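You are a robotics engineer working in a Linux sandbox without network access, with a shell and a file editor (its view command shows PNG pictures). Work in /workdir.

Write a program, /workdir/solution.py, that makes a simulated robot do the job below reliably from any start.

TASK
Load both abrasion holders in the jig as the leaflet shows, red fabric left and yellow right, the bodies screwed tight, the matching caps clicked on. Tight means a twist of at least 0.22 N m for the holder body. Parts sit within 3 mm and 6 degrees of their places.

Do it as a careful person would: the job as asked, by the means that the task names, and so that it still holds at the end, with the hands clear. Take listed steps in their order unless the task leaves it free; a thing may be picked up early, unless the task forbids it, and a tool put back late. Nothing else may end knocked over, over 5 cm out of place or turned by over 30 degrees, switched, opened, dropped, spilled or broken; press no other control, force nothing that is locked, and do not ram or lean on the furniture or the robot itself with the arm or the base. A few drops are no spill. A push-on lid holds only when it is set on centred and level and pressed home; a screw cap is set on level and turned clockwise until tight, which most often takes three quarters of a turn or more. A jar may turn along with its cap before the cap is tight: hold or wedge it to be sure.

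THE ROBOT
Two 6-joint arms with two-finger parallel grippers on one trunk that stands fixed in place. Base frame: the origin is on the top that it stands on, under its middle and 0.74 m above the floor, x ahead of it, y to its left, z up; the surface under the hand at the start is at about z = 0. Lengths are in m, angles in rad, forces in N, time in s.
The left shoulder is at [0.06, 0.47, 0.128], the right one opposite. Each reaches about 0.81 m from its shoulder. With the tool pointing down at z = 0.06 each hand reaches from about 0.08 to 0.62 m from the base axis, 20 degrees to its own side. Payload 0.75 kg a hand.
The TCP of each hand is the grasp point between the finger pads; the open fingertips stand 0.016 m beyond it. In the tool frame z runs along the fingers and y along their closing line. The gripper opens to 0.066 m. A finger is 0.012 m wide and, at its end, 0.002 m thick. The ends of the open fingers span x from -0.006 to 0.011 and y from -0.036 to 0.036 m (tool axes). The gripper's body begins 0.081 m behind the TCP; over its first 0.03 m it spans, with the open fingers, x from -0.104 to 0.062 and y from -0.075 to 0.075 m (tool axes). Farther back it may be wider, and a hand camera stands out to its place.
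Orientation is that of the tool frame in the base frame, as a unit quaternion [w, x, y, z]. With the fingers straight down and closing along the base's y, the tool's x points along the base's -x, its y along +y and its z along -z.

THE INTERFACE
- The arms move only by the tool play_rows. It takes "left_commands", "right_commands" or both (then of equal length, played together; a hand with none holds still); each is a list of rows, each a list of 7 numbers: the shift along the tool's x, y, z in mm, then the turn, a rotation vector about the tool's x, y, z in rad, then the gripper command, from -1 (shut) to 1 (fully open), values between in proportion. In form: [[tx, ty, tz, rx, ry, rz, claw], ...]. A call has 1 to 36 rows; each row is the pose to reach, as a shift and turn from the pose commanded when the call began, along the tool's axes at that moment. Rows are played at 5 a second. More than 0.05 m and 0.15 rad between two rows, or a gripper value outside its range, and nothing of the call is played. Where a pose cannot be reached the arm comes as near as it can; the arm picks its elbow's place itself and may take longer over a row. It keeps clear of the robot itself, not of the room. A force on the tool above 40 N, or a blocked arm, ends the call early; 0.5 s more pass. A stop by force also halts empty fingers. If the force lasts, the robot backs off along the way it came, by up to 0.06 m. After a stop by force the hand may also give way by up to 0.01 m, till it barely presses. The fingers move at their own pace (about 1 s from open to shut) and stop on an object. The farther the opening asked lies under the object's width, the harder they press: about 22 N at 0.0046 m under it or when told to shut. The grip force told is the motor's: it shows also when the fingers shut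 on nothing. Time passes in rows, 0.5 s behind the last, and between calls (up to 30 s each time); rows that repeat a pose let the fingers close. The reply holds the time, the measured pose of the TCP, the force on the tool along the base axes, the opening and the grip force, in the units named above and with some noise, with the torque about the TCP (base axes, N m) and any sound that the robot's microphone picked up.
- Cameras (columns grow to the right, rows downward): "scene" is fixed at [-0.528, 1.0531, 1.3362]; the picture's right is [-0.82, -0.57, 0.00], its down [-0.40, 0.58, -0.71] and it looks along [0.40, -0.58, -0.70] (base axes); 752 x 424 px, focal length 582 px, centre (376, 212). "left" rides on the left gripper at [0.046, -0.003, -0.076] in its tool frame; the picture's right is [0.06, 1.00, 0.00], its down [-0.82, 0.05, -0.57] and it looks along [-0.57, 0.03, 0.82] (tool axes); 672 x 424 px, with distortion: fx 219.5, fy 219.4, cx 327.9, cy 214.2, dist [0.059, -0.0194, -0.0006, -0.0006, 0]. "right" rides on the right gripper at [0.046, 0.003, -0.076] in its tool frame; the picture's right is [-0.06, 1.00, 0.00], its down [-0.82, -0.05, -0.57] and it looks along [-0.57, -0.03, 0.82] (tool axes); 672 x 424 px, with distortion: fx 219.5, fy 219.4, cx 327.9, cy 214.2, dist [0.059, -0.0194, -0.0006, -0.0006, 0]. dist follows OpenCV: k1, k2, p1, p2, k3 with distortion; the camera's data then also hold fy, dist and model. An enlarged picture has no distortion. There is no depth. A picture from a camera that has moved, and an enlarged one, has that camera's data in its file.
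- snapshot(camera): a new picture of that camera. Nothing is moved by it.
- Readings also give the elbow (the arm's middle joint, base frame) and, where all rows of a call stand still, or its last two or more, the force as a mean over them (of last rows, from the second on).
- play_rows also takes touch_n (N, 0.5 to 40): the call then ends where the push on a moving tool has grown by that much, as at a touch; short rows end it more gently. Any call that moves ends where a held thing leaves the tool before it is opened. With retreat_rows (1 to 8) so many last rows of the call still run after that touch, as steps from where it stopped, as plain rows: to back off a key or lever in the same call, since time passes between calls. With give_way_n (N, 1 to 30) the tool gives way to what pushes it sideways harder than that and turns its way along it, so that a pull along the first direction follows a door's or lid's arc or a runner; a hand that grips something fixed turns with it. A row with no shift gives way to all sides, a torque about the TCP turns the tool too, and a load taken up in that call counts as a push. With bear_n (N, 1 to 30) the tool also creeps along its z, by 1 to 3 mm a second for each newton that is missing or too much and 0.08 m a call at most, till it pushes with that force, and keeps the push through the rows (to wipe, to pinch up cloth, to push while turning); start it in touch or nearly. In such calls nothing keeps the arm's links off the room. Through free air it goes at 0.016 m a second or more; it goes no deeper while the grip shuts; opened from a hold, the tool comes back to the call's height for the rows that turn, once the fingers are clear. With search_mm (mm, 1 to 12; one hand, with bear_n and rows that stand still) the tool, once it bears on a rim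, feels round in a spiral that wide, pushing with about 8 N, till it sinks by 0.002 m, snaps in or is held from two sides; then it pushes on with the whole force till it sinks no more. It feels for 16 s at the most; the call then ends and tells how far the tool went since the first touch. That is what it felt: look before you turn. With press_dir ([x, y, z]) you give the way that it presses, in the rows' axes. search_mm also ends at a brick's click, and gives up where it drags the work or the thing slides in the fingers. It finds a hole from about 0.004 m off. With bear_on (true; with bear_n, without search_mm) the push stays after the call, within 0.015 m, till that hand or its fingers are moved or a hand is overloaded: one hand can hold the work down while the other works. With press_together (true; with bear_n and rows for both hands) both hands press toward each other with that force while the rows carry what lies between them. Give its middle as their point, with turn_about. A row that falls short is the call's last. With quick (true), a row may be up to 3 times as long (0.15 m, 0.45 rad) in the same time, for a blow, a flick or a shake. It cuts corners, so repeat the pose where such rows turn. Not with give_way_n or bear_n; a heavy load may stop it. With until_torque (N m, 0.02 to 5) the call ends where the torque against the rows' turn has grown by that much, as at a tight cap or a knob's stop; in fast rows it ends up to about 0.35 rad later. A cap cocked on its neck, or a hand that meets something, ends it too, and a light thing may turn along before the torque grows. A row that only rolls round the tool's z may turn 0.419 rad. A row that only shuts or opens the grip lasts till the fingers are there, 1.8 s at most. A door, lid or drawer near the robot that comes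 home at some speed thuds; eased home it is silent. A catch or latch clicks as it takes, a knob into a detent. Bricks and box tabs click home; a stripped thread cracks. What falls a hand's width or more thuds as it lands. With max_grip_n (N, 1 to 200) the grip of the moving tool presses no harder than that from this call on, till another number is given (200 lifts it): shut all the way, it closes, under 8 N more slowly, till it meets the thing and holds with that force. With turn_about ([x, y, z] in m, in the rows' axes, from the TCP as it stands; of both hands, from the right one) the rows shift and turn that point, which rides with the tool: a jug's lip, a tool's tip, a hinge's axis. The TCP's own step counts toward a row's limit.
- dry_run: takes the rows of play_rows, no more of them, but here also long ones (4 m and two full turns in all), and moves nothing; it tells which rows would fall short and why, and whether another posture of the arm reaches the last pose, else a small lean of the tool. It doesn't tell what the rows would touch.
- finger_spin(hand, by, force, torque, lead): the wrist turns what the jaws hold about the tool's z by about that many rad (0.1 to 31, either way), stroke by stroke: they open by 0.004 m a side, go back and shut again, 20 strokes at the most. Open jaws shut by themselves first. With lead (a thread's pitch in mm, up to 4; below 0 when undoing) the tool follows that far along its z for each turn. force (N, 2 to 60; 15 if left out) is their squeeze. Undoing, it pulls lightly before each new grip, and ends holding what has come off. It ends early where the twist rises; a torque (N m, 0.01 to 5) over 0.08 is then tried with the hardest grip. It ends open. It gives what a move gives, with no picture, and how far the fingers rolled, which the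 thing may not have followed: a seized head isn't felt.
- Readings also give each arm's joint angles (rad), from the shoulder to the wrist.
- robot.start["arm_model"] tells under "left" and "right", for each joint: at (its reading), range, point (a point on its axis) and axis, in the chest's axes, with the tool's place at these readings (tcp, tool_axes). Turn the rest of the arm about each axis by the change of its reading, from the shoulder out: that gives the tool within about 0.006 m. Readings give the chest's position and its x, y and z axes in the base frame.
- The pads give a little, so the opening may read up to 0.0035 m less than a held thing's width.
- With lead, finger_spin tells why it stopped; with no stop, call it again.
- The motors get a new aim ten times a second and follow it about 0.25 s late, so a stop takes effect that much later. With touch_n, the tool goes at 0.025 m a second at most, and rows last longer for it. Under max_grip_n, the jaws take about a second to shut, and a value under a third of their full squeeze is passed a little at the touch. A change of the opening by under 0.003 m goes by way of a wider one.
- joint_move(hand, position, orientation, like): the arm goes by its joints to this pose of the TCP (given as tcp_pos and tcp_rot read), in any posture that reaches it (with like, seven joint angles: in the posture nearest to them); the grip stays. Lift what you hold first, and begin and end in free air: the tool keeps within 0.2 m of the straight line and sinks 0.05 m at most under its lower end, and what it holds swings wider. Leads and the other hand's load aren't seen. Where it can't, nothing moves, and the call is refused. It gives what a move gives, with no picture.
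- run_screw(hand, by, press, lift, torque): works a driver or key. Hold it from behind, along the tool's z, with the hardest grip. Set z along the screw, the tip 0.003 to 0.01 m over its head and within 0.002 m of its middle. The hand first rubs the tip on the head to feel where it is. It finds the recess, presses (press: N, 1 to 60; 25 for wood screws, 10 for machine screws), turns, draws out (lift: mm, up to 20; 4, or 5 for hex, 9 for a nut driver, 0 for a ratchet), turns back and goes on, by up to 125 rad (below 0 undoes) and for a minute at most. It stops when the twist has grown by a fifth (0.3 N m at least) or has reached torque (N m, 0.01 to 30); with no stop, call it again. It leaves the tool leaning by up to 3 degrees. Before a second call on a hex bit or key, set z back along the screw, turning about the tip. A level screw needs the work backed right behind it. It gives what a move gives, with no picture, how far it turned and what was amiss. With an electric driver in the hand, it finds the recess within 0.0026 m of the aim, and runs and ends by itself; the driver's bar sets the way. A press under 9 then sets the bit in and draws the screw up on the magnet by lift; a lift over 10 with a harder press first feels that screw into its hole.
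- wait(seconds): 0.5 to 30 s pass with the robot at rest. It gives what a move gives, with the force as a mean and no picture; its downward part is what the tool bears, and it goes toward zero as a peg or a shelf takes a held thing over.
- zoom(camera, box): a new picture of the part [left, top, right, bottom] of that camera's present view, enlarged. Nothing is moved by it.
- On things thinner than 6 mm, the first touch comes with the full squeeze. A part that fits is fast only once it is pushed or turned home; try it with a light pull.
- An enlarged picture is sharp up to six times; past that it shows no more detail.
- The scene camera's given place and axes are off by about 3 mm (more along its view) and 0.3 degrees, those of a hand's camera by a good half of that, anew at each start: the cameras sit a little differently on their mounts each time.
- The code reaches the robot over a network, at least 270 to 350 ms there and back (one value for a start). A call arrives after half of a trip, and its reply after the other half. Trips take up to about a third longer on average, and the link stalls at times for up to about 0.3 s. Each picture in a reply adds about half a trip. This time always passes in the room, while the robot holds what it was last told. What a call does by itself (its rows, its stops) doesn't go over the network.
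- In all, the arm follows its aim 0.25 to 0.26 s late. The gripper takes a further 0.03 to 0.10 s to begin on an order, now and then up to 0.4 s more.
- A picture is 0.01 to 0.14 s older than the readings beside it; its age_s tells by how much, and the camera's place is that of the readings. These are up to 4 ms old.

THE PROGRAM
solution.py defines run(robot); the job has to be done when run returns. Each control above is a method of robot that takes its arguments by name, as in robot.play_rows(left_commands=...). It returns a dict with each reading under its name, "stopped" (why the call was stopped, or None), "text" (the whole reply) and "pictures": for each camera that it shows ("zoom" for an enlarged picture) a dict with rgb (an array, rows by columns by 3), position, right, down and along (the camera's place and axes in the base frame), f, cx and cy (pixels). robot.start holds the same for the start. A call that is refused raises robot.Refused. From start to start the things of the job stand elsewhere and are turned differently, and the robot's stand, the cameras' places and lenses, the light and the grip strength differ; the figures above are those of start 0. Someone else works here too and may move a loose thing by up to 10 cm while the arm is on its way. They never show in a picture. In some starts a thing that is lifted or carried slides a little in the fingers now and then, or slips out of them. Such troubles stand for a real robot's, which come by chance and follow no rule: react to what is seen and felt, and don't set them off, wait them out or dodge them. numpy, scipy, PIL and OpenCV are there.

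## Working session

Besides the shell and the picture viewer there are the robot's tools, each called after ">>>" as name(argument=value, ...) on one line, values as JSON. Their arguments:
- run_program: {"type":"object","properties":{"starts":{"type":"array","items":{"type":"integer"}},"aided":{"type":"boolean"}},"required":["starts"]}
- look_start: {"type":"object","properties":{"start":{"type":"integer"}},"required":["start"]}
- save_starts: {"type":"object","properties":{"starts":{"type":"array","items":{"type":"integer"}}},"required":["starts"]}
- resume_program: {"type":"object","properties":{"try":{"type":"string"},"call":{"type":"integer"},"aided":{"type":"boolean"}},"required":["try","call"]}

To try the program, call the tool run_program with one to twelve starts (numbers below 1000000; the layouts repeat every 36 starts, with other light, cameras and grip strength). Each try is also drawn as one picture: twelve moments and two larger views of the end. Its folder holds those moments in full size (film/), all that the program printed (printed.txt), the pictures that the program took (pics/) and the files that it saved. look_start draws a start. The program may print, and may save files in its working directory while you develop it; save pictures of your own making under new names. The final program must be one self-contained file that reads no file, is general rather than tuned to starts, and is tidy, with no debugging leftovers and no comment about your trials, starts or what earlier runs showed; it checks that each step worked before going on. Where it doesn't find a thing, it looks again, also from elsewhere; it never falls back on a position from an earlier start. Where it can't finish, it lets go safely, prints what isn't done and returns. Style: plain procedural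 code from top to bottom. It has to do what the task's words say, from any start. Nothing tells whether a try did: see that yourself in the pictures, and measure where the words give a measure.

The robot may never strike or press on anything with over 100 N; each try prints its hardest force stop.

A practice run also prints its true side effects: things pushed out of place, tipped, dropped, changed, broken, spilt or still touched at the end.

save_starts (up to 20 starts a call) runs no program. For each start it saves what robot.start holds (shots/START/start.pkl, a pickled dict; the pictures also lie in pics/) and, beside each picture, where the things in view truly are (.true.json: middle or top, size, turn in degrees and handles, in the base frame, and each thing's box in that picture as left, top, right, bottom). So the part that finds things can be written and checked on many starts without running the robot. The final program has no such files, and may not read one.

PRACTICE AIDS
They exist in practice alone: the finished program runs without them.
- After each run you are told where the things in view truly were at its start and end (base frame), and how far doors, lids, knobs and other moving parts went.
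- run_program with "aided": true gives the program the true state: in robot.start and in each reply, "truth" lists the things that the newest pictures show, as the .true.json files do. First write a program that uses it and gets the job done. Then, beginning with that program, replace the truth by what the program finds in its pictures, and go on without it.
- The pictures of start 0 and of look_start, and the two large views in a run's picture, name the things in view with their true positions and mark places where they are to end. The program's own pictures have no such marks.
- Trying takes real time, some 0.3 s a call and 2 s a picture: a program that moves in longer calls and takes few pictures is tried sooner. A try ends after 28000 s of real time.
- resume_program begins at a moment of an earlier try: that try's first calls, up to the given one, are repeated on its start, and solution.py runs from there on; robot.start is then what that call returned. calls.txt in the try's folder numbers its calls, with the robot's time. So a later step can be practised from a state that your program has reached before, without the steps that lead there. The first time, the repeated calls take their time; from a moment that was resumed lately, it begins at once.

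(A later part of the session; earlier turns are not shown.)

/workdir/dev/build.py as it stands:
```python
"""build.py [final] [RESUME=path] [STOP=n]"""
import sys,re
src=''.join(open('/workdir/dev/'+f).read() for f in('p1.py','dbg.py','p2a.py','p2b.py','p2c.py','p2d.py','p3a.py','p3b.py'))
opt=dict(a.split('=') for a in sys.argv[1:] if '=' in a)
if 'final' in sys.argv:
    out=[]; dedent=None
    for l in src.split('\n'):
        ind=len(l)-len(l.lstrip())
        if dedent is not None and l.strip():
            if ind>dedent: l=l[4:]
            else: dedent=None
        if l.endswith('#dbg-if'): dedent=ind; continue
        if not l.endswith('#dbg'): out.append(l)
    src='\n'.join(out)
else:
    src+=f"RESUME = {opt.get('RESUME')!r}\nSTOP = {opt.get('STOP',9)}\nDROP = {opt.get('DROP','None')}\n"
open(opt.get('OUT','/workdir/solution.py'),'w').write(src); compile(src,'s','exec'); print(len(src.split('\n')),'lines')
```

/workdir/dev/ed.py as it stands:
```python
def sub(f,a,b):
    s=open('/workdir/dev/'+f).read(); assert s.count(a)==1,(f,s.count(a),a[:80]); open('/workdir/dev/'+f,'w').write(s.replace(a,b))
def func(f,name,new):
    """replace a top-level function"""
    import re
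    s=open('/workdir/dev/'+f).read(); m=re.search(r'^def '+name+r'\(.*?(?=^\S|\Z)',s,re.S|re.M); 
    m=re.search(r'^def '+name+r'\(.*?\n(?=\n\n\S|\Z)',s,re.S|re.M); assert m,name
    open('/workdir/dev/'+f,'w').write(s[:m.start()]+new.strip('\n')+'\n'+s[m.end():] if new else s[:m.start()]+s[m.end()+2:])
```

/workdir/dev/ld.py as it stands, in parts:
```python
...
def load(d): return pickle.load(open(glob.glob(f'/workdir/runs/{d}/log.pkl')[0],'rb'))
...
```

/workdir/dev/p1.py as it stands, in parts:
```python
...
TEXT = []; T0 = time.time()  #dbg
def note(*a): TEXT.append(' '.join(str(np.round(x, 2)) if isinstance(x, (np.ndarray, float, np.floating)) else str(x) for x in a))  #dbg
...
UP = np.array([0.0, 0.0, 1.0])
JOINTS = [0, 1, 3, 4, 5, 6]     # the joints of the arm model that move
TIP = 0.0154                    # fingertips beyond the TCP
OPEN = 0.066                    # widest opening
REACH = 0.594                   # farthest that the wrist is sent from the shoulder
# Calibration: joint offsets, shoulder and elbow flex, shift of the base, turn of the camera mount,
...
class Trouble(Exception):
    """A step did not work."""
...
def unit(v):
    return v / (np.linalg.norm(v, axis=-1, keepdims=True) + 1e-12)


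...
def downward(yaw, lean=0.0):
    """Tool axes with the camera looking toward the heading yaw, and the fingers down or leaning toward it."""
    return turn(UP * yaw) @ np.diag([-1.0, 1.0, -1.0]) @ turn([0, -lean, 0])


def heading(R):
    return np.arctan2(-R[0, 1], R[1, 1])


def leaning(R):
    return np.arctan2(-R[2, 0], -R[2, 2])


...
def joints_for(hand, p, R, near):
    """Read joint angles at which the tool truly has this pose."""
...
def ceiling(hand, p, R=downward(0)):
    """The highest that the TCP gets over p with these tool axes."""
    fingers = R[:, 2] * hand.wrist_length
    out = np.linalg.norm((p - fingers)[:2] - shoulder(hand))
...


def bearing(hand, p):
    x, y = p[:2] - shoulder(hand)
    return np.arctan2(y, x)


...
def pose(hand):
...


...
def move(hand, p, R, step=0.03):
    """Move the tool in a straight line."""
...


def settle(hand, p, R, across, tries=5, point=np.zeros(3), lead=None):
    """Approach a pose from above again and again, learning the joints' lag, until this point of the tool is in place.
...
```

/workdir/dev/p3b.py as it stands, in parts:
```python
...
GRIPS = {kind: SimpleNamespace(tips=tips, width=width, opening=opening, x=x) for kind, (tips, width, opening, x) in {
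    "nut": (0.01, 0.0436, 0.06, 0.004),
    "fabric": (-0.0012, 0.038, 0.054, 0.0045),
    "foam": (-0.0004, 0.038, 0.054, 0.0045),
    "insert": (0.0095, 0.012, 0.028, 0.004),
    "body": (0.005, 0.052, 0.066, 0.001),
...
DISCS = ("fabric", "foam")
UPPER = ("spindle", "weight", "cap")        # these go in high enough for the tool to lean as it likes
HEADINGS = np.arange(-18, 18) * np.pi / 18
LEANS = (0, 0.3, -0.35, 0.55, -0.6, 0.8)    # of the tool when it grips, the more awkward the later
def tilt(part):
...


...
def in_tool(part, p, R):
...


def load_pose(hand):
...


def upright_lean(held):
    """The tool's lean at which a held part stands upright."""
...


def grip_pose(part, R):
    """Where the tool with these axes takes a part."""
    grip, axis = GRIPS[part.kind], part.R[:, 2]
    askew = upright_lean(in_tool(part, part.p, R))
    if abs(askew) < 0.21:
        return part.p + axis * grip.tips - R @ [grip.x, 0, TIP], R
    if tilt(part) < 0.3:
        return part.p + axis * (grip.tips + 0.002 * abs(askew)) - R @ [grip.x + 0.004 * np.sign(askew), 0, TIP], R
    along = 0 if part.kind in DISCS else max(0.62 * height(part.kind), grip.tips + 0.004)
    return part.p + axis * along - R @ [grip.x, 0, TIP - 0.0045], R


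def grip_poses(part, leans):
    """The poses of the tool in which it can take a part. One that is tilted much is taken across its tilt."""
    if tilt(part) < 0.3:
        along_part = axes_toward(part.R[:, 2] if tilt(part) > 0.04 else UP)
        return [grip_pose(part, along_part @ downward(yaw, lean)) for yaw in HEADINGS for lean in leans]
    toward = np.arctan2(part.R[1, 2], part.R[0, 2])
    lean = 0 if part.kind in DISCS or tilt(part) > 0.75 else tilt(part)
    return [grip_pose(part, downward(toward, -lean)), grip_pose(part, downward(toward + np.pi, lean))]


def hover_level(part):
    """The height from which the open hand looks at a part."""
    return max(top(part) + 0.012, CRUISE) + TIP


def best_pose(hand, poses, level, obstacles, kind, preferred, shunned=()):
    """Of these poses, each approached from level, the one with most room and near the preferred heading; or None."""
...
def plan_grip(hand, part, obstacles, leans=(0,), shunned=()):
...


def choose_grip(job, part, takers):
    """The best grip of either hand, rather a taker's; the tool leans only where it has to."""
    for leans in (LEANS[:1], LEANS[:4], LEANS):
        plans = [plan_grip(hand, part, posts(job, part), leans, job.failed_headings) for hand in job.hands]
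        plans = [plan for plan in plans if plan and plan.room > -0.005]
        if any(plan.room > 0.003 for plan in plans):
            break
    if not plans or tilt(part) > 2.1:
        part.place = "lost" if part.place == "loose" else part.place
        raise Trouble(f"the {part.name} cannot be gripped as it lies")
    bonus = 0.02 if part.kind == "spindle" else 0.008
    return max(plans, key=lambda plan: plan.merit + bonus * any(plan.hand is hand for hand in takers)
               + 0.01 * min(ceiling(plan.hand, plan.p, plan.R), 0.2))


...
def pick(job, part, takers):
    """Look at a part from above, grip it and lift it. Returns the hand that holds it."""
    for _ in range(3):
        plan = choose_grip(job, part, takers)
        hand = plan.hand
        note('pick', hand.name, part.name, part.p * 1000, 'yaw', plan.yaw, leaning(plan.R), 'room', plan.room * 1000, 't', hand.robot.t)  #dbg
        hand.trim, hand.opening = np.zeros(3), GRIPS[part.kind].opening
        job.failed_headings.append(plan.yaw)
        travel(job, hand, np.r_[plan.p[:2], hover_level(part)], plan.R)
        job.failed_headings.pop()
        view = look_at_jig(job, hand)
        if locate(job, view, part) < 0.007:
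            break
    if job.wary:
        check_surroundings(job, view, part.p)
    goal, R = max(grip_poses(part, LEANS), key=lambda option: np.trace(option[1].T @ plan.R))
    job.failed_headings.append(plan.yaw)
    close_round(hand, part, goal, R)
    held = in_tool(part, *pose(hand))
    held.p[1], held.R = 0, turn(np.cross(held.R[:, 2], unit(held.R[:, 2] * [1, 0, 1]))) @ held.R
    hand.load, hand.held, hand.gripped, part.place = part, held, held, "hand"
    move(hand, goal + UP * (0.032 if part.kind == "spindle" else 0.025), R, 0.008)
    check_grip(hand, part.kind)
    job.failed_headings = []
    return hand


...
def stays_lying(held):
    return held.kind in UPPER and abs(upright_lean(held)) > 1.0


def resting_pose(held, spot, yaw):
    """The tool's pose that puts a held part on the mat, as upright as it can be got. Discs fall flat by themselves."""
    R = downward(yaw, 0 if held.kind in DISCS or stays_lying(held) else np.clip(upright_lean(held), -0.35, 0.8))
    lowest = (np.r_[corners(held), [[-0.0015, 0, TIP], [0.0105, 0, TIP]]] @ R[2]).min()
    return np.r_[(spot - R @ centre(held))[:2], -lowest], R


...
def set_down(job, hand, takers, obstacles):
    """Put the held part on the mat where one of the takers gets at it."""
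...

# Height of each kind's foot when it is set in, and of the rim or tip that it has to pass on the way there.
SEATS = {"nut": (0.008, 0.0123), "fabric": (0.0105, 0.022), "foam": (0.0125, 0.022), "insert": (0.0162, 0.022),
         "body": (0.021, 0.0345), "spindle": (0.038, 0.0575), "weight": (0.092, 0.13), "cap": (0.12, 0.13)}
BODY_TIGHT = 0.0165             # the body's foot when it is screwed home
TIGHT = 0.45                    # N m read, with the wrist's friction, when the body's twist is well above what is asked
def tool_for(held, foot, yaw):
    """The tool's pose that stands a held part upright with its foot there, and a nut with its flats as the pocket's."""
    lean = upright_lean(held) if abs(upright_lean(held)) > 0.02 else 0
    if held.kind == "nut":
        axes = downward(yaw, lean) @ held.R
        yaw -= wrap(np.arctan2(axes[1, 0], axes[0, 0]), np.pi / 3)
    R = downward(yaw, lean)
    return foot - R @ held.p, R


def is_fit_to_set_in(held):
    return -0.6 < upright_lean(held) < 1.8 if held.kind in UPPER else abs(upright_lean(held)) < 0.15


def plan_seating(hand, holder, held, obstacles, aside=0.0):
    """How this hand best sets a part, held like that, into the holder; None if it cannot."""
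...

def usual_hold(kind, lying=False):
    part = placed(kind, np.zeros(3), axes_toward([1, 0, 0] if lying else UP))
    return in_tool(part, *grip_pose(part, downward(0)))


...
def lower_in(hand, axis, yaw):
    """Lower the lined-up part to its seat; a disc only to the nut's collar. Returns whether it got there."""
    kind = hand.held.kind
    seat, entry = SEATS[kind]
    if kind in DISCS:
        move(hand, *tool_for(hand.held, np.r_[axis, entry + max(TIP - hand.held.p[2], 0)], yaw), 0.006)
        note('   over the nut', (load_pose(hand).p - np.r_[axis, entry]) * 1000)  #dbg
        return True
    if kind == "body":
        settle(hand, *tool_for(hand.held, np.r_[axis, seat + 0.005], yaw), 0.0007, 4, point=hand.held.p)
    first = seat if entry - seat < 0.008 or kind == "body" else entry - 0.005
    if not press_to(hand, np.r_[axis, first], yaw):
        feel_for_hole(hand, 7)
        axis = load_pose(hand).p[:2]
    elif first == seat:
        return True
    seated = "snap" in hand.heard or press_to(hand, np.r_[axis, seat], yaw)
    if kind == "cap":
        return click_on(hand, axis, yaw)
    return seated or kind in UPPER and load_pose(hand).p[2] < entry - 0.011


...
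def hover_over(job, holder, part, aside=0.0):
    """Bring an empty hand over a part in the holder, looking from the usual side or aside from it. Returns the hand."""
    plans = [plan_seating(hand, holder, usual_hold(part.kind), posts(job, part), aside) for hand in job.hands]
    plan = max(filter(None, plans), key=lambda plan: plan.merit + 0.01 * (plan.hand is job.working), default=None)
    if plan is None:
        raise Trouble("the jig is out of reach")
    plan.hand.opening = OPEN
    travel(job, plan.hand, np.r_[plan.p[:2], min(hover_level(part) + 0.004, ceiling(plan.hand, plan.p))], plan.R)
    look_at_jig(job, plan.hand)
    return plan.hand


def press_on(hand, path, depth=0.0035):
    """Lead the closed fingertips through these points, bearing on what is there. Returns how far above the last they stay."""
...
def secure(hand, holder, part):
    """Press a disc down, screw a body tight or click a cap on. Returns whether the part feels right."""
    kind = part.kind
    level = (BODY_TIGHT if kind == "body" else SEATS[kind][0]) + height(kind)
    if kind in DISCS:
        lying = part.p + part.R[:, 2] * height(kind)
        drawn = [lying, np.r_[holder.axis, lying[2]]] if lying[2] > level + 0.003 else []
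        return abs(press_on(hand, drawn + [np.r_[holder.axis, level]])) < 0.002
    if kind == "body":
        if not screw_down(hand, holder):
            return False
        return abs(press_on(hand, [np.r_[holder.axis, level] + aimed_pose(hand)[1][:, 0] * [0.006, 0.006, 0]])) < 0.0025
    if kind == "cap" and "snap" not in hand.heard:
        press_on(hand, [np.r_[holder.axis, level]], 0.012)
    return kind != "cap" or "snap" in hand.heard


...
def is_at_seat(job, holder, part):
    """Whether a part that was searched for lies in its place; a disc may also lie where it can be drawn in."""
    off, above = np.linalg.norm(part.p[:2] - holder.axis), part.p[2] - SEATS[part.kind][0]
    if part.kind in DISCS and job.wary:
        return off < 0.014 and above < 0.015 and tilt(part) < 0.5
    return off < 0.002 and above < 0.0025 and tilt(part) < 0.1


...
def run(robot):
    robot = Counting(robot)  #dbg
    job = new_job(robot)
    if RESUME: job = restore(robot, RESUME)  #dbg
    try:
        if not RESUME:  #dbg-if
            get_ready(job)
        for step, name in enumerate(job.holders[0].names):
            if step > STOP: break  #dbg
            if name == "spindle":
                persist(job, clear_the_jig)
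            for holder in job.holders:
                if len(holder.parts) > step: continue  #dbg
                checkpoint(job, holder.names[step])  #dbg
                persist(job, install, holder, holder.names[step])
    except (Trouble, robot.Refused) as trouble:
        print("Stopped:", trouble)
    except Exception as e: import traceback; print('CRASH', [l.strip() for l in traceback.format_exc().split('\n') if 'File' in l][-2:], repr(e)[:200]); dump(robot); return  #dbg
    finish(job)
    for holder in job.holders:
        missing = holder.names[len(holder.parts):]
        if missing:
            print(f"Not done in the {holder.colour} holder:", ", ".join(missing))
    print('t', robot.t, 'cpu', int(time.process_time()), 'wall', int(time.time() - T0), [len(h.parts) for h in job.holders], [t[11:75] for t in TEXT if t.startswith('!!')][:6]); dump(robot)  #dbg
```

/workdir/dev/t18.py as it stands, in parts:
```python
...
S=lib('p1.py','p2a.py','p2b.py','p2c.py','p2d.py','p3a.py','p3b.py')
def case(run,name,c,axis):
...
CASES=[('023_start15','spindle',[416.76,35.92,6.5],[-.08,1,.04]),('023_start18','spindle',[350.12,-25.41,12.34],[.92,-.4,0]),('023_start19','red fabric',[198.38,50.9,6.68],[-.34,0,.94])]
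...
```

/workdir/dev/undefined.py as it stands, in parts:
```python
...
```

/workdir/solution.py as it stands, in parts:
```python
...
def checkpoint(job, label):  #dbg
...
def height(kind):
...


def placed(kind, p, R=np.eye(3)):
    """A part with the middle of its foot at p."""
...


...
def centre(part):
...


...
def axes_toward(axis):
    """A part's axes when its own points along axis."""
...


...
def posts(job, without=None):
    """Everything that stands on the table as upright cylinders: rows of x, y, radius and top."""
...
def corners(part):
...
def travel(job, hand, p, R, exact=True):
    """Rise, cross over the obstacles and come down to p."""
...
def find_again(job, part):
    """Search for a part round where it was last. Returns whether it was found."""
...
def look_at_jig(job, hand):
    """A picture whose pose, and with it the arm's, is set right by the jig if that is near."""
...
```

View /tmp/m.png

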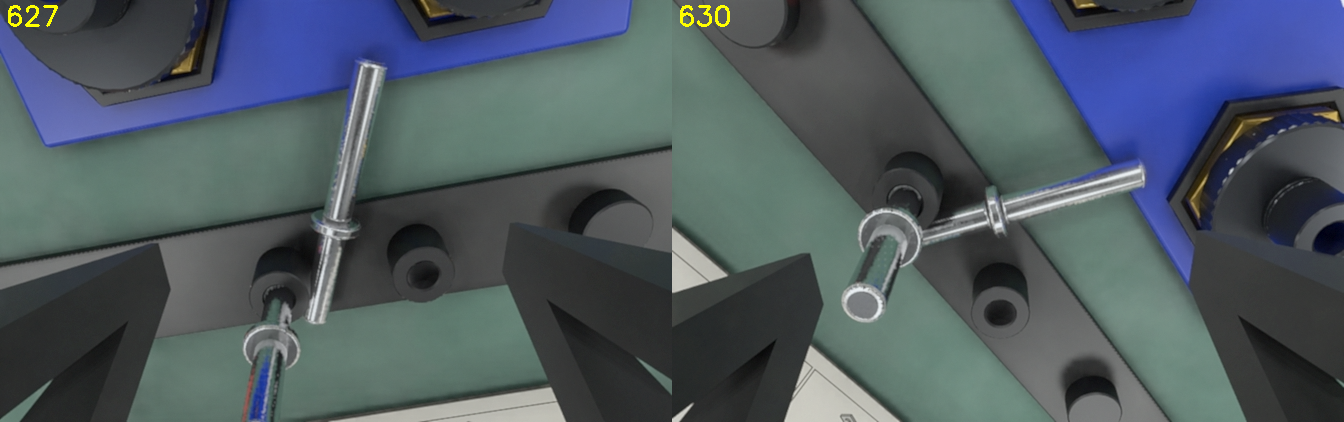

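```bash
cd /workdir/dev; python - <<'E'
from ed import *
sub('p1.py','''TIP = 0.0154                    # fingertips beyond the TCP
''','''TIP = 0.0154                    # fingertips beyond the TCP
TIP_CORNERS = np.array([[-0.0015, 0, TIP], [0.0105, 0, TIP]])
''')
func('p3b.py','grip_pose','''def grip_pose(part, R, along=None):
    """Where the tool with these axes takes a part; one that lies on its side, that far from its foot."""
    grip, axis = GRIPS[part.kind], part.R[:, 2]
    askew = upright_lean(in_tool(part, part.p, R))
    if along is not None:
        return part.p + axis * along - R @ [grip.x, 0, TIP - 0.0045 * np.cos(leaning(R)) ** 2], R
    if abs(askew) < 0.21:
        return part.p + axis * grip.tips - R @ [grip.x, 0, TIP], R
    return part.p + axis * (grip.tips + 0.002 * abs(askew)) - R @ [grip.x + 0.004 * np.sign(askew), 0, TIP], R
''')
func('p3b.py','grip_poses','''def grip_poses(part, leans):
    """The poses of the tool in which it can take a part. One that is tilted much is taken across its tilt."""
    if tilt(part) < 0.3:
        along_part = axes_toward(part.R[:, 2] if tilt(part) > 0.04 else UP)
        return [grip_pose(part, along_part @ downward(yaw, lean)) for yaw in HEADINGS for lean in leans]
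    toward = np.arctan2(part.R[1, 2], part.R[0, 2])
    if part.kind in DISCS:
        return [grip_pose(part, downward(yaw), 0) for yaw in (toward, toward + np.pi)]
    if tilt(part) < 0.75:
        return [grip_pose(part, downward(toward, -tilt(part))), grip_pose(part, downward(toward + np.pi, tilt(part)))]
    return [grip_pose(part, downward(yaw, lean), along) for along in places_on_side(part.kind)
            for yaw in (toward, toward + np.pi) for lean in leans]
''')
sub('p3b.py','''def grip_poses(part, leans):''','''def places_on_side(kind):
    """How far from its foot a part can be gripped when it lies on its side, the best place first."""
    if kind == "spindle":
        return 0.069, 0.083, 0.035, 0.023, 0.011
    return [max(0.62 * height(kind), GRIPS[kind].tips + 0.004) if kind != "body" else 0.008]


def grip_poses(part, leans):''')
func('p3b.py','choose_grip','''def choose_grip(job, part, takers):
    """The best grip of either hand, rather a taker's, or None. The tool leans only where it has to."""
    for leans in (LEANS[:1], LEANS[:4], LEANS):
        plans = [plan_grip(hand, part, posts(job, part), leans, job.failed_headings) for hand in job.hands]
        plans = [plan for plan in plans if plan and plan.room > -0.005 and tilt(part) < 2.1]
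        if any(plan.room > 0.003 for plan in plans):
            break
    bonus = 0.02 if part.kind == "spindle" else 0.008
    return max(plans, default=None, key=lambda plan: plan.merit + bonus * any(plan.hand is hand for hand in takers)
               + 0.01 * min(ceiling(plan.hand, plan.p, plan.R), 0.2))
''')
sub('p3b.py','''        plan = choose_grip(job, part, takers)
        hand = plan.hand
''','''        plan = choose_grip(job, part, takers)
        if plan is None:
            part.place = "lost" if part.place == "loose" else part.place
            raise Trouble(f"the {part.name} cannot be gripped as it lies")
        hand = plan.hand
''')
sub('p3b.py','''    goal, R = max(grip_poses(part, LEANS), key=lambda option: np.trace(option[1].T @ plan.R))
''','''    goal, R = max(grip_poses(part, LEANS),
                  key=lambda option: np.trace(option[1].T @ plan.R) - np.linalg.norm(option[0] - plan.p))
''')
sub('p3b.py','''    R = downward(yaw, 0 if held.kind in DISCS or stays_lying(held) else np.clip(upright_lean(held), -0.35, 0.8))
    lowest = (np.r_[corners(held), [[-0.0015, 0, TIP], [0.0105, 0, TIP]]] @ R[2]).min()
''','''    lean = upright_lean(held) - np.copysign(np.pi / 2, upright_lean(held)) * stays_lying(held)
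    R = downward(yaw, 0 if held.kind in DISCS else np.clip(lean, -0.35, 0.8))
    lowest = (np.r_[corners(held), TIP_CORNERS] @ R[2]).min()
''')
sub('p3b.py','''    return held.kind in UPPER and abs(upright_lean(held)) > 1.0
''','''    return held.kind in UPPER and abs(upright_lean(held)) > 0.9
''')
sub('p3b.py','''# Height of each kind's foot when it is set in, and of the rim or tip that it has to pass on the way there.
SEATS = {"nut": (0.008, 0.0123), "fabric": (0.0105, 0.022), "foam": (0.0125, 0.022), "insert": (0.0162, 0.022),
         "body": (0.021, 0.0345), "spindle": (0.038, 0.0575), "weight": (0.092, 0.13), "cap": (0.12, 0.13)}
''','''COLLAR = 0.022                  # top of a nut in its pocket
SLANT = 0.45                    # the fabric goes in aslant: if it caught on the collar, it would jam in the nut's hole
# Height of each kind's foot when it is set in, and when it meets the rim or tip that it has to pass on the way there.
SEATS = {"nut": (0.008, 0.0123), "fabric": (0.0105, 0.029), "foam": (0.0125, COLLAR), "insert": (0.0162, COLLAR),
         "body": (0.021, 0.0345), "spindle": (0.038, 0.0575), "weight": (0.092, 0.13), "cap": (0.12, 0.13)}
''')
sub('p3b.py','''    """The tool's pose that stands a held part upright with its foot there, and a nut with its flats as the pocket's."""
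    lean = upright_lean(held) if abs(upright_lean(held)) > 0.02 else 0
''','''    """The tool's pose that has a held part's foot there: upright, a fabric aslant, a nut with its flats as the pocket's."""
    lean = upright_lean(held) if abs(upright_lean(held)) > 0.02 else 0
    if held.kind == "fabric":
        lean += SLANT
''')
func('p3b.py','is_fit_to_set_in','''def is_fit_to_set_in(held):
    if held.kind == "spindle" and (UP * TIP - held.p) @ held.R[:, 2] < 0.042:
        return False
    return -0.6 < upright_lean(held) < 1.8 if held.kind in UPPER else abs(upright_lean(held)) < 0.15
''')
func('p3b.py','usual_hold','''def usual_hold(kind, lying=False):
    part = placed(kind, np.zeros(3), axes_toward([1, 0, 0] if lying else UP))
    return in_tool(part, *grip_pose(part, downward(0), places_on_side(kind)[0] if lying else None))
''')
func('p3b.py','fetch','''def drag_free(job, disc):
    """Drag a disc that cannot be gripped: out of a nut up its slope, off anything else down its slope.

    Returns whether it had to be dragged.
    """
    middle, downhill = centre(disc), unit(disc.R[:, 2] * [1, 1, 0])
    nuts = [holder.axis for holder in job.holders if np.linalg.norm(middle[:2] - holder.axis) < 0.01]
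    if nuts:
        path = [middle] + [np.r_[nuts[0], COLLAR + 0.002] - downhill * out for out in (0.012, 0.02, 0.028)]
    elif choose_grip(job, disc, []) is None:
        path = [middle, np.r_[middle[:2], corners(disc)[:, 2].min() + 0.002] + downhill * 0.025]
    else:
        return False
    poses = [(middle + UP * (COLLAR + TIP), downward(yaw)) for yaw in HEADINGS]
    plans = [best_pose(hand, poses, hover_level(disc), posts(job, disc), "insert", bearing(hand, middle))
             for hand in job.hands]
    plan = max(filter(None, plans), key=lambda plan: plan.merit + 0.01 * (plan.hand is job.working), default=None)
    disc.place = "lost"
    if plan is None or plan.room < 0:
        raise Trouble(f"the {disc.name} cannot be got at")
    note('drag', disc.name, middle * 1000, downhill, 't', plan.hand.robot.t)  #dbg
    travel(job, plan.hand, np.r_[middle[:2], hover_level(disc)], plan.R)
    look_at_jig(job, plan.hand)
    press_on(plan.hand, path)
    disc.p = disc.p + path[-1] - middle
    return True


def fetch(job, holder, part):
    """Get the part into a hand that can set it in, by way of the mat if need be. Returns that hand and its heading."""
    for _ in range(5):
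        if part.place == "lost" and not find_again(job, part):
            raise Trouble(f"the {part.name} is lost")
        if part.place == "loose" and part.kind in DISCS and drag_free(job, part):
            continue
        hold = usual_hold(part.kind, part.kind in UPPER and tilt(part) > 1.0)
        takers = [hand for hand in job.hands if plan_seating(hand, holder, hold, posts(job, part))]
        if not takers:
            raise Trouble(f"no hand gets the {part.name} into the jig")
        hand = pick(job, part, takers)
        plan = plan_seating(hand, holder, hand.held, posts(job))
        if plan:
            return hand, plan.yaw
        set_down(job, hand, takers, posts(job))
    raise Trouble(f"the {part.name} does not get to a hand that can set it in")
''')
sub('p3b.py','''        move(hand, *tool_for(hand.held, np.r_[axis, entry + max(TIP - hand.held.p[2], 0)], yaw), 0.006)
        note('   over the nut', (load_pose(hand).p - np.r_[axis, entry]) * 1000)  #dbg
''','''        tips = ((TIP_CORNERS - hand.held.p) @ pose(hand)[1][2]).min()
        if OFFSET: w = np.random.default_rng(int(abs(axis.sum()) * 1e8)).uniform(0, 6.28); axis = axis + OFFSET / 1000 * np.array([np.cos(yaw + w), np.sin(yaw + w)]); note('!! offset', SLANT, round(w * 57.3))  #dbg
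        settle(hand, *tool_for(hand.held, np.r_[axis, COLLAR + 0.001 - min(tips, 0)], yaw), 0.0005, point=hand.held.p)
        note('   over the nut', (load_pose(hand).p - np.r_[axis, COLLAR]) * 1000)  #dbg
''')
sub('p3b.py','''    plans = [plan_seating(hand, holder, usual_hold(part.kind), posts(job, part), aside) for hand in job.hands]
''','''    hold = usual_hold("foam" if part.kind in DISCS else part.kind)
    plans = [plan_seating(hand, holder, hold, posts(job, part), aside) for hand in job.hands]
''')
sub('p3b.py','''        lying = part.p + part.R[:, 2] * height(kind)
        drawn = [lying, np.r_[holder.axis, lying[2]]] if lying[2] > level + 0.003 else []
''','''        lying = part.p + part.R[:, 2] * height(kind)
        drawn = [lying, np.r_[holder.axis, lying[2]]] if lying[2] > level + 0.003 else []
''')
sub('p3b.py','''in its place; a disc may also lie where it can be drawn in."""''','''in its place; a foam may also lie where it can be drawn in."""''')
sub('p3b.py','''    if part.kind in DISCS and job.wary:
        return off''','''    if part.kind == "foam" and job.wary:
        return off''')
sub('p3b.py','''                checkpoint(job, holder.names[step])  #dbg
''','''                checkpoint(job, holder.names[step])  #dbg
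                if OFFSET: globals()['SLANT'] = 0.45 if holder.side > 0 else 0.0  #dbg
''')
sub('p3b.py',"""'wall', int(time.time() - T0),""","""'MB', __import__('resource').getrusage(0).ru_maxrss // 1000,""")
sub('p3b.py',"""[t[11:75] for t in TEXT if t.startswith('!!')][:6]""","""[t.replace('trouble ', '')[3:50] for t in TEXT if t.startswith('!!') and 'dropped' not in t][:8]""")
s=open('build.py').read().replace("""DROP = {opt.get('DROP','None')}\\n""","""DROP = {opt.get('DROP','None')}\\nOFFSET = {opt.get('OFFSET',0)}\\n"""); open('build.py','w').write(s)
E
python build.py STOP=1 OFFSET=1.7; python undefined.py /workdir/solution.py | grep -v "unused local"
cat > t19.py <<'E'
from t18 import *
for c in CASES:
    job,part=case(*c); plan=S.choose_grip(job,part,job.hands)
    print(c[0], plan and (plan.hand.name,round(plan.yaw,2),round(S.leaning(plan.R),2),round(plan.room*1000,1),(plan.p*1000).round()))
    for holder in job.holders:
        for h in job.hands:
            for kind,ly in (('fabric',0),('spindle',1)):
                pl=S.plan_seating(h,holder,S.usual_hold(kind,ly),S.posts(job,part))
                if pl: print('  ',holder.side,h.name,kind,round(pl.yaw,2),round(S.leaning(pl.R),2),round(pl.room*1000),S.joints_for(h,pl.p,pl.R,np.r_[h.q[:4],-.5 if ly else 1,0]*[1,1,1,0,1,1]).round(2))
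E
python t19.py
```

```text
2321 lines
undefined part in top
unused ['T0', 'copy', 'os', 'run']
023_start15 None
   1 left fabric -0.87 0.45 43 [ 1.25  0.38  1.76 -0.33  0.59  0.57]
   1 left spindle -1.17 1.57 20 [ 1.18  0.39  2.33 -0.06 -1.16  0.01]
   1 right fabric -0.87 0.45 43 [ 1.29  0.86  0.88 -0.29  1.64  2.18]
   -1 left fabric 0.0 0.45 26 [ 1.39  0.93  0.77 -0.51  1.36  1.46]
   -1 right fabric 0.87 0.45 41 [ 1.12  0.16  2.1  -0.2   0.44  0.46]
   -1 right spindle 1.09 1.57 45 [ 1.07  0.27  2.62  0.07 -1.34 -0.03]
023_start18 ('left', np.float64(-0.41), np.float64(0.3), np.float64(0.9), array([340., -21.,  24.]))
   1 left fabric -0.87 0.45 43 [ 1.23  0.38  1.76 -0.33  0.6   0.58]
   1 left spindle -1.17 1.57 45 [ 1.17  0.39  2.32 -0.05 -1.14  0.03]
   1 right fabric -0.87 0.45 43 [ 1.29  0.88  0.85 -0.32  1.7   2.22]
   -1 left fabric 0.0 0.45 26 [ 1.38  0.93  0.77 -0.5   1.38  1.48]
   -1 right fabric 0.87 0.45 31 [ 1.1   0.17  2.07 -0.19  0.5   0.47]
   -1 right spindle 1.07 1.57 20 [ 1.05  0.28  2.59  0.05 -1.27  0.03]
023_start19 ('left', np.float64(0.0), np.float64(-0.0), np.float64(-5.0), array([203.,  51.,  17.]))
   1 left fabric -0.87 0.45 41 [ 1.08  0.11  2.16 -0.17  0.44  0.46]
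   1 left spindle -1.06 1.57 16 [ 1.03  0.25  2.67  0.06 -1.34  0.04]
   1 right fabric 0.17 0.45 30 [ 1.37  0.93  0.75 -0.44  1.31  1.32]
   1 right spindle 1.23 1.57 19 [ 1.24  0.59  1.88 -0.01 -0.89  0.04]
   -1 left fabric 0.87 0.45 38 [ 1.28  0.78  1.04 -0.3   1.59  2.25]
   -1 left spindle -1.15 1.57 19 [ 1.13  0.37  2.35  0.06 -1.14  0.04]
   -1 right fabric 0.87 0.45 38 [ 1.23  0.43  1.67 -0.27  0.63  0.58]
   -1 right spindle 1.17 1.57 4 [ 1.17  0.42  2.26 -0.01 -1.1   0.04]
```

```bash
cd /workdir/dev; python - <<'E'
from ed import *
sub('p3b.py','''    nuts = [holder.axis for holder in job.holders if np.linalg.norm(middle[:2] - holder.axis) < 0.01]
''','''    nuts = [holder.axis for holder in job.holders if np.linalg.norm(middle[:2] - holder.axis) < 0.01]
    grip = choose_grip(job, disc, [])
''')
sub('p3b.py','''    elif choose_grip(job, disc, []) is None:
''','''    elif grip is None or grip.room < -0.004:
''')
sub('p3b.py','''        if OFFSET: w =''','''        if OFFSET and not hasattr(hand.load, 'tested'): hand.load.tested = w =''')
E
python build.py STOP=1 OFFSET=1.7
```

```text
2322 lines
```

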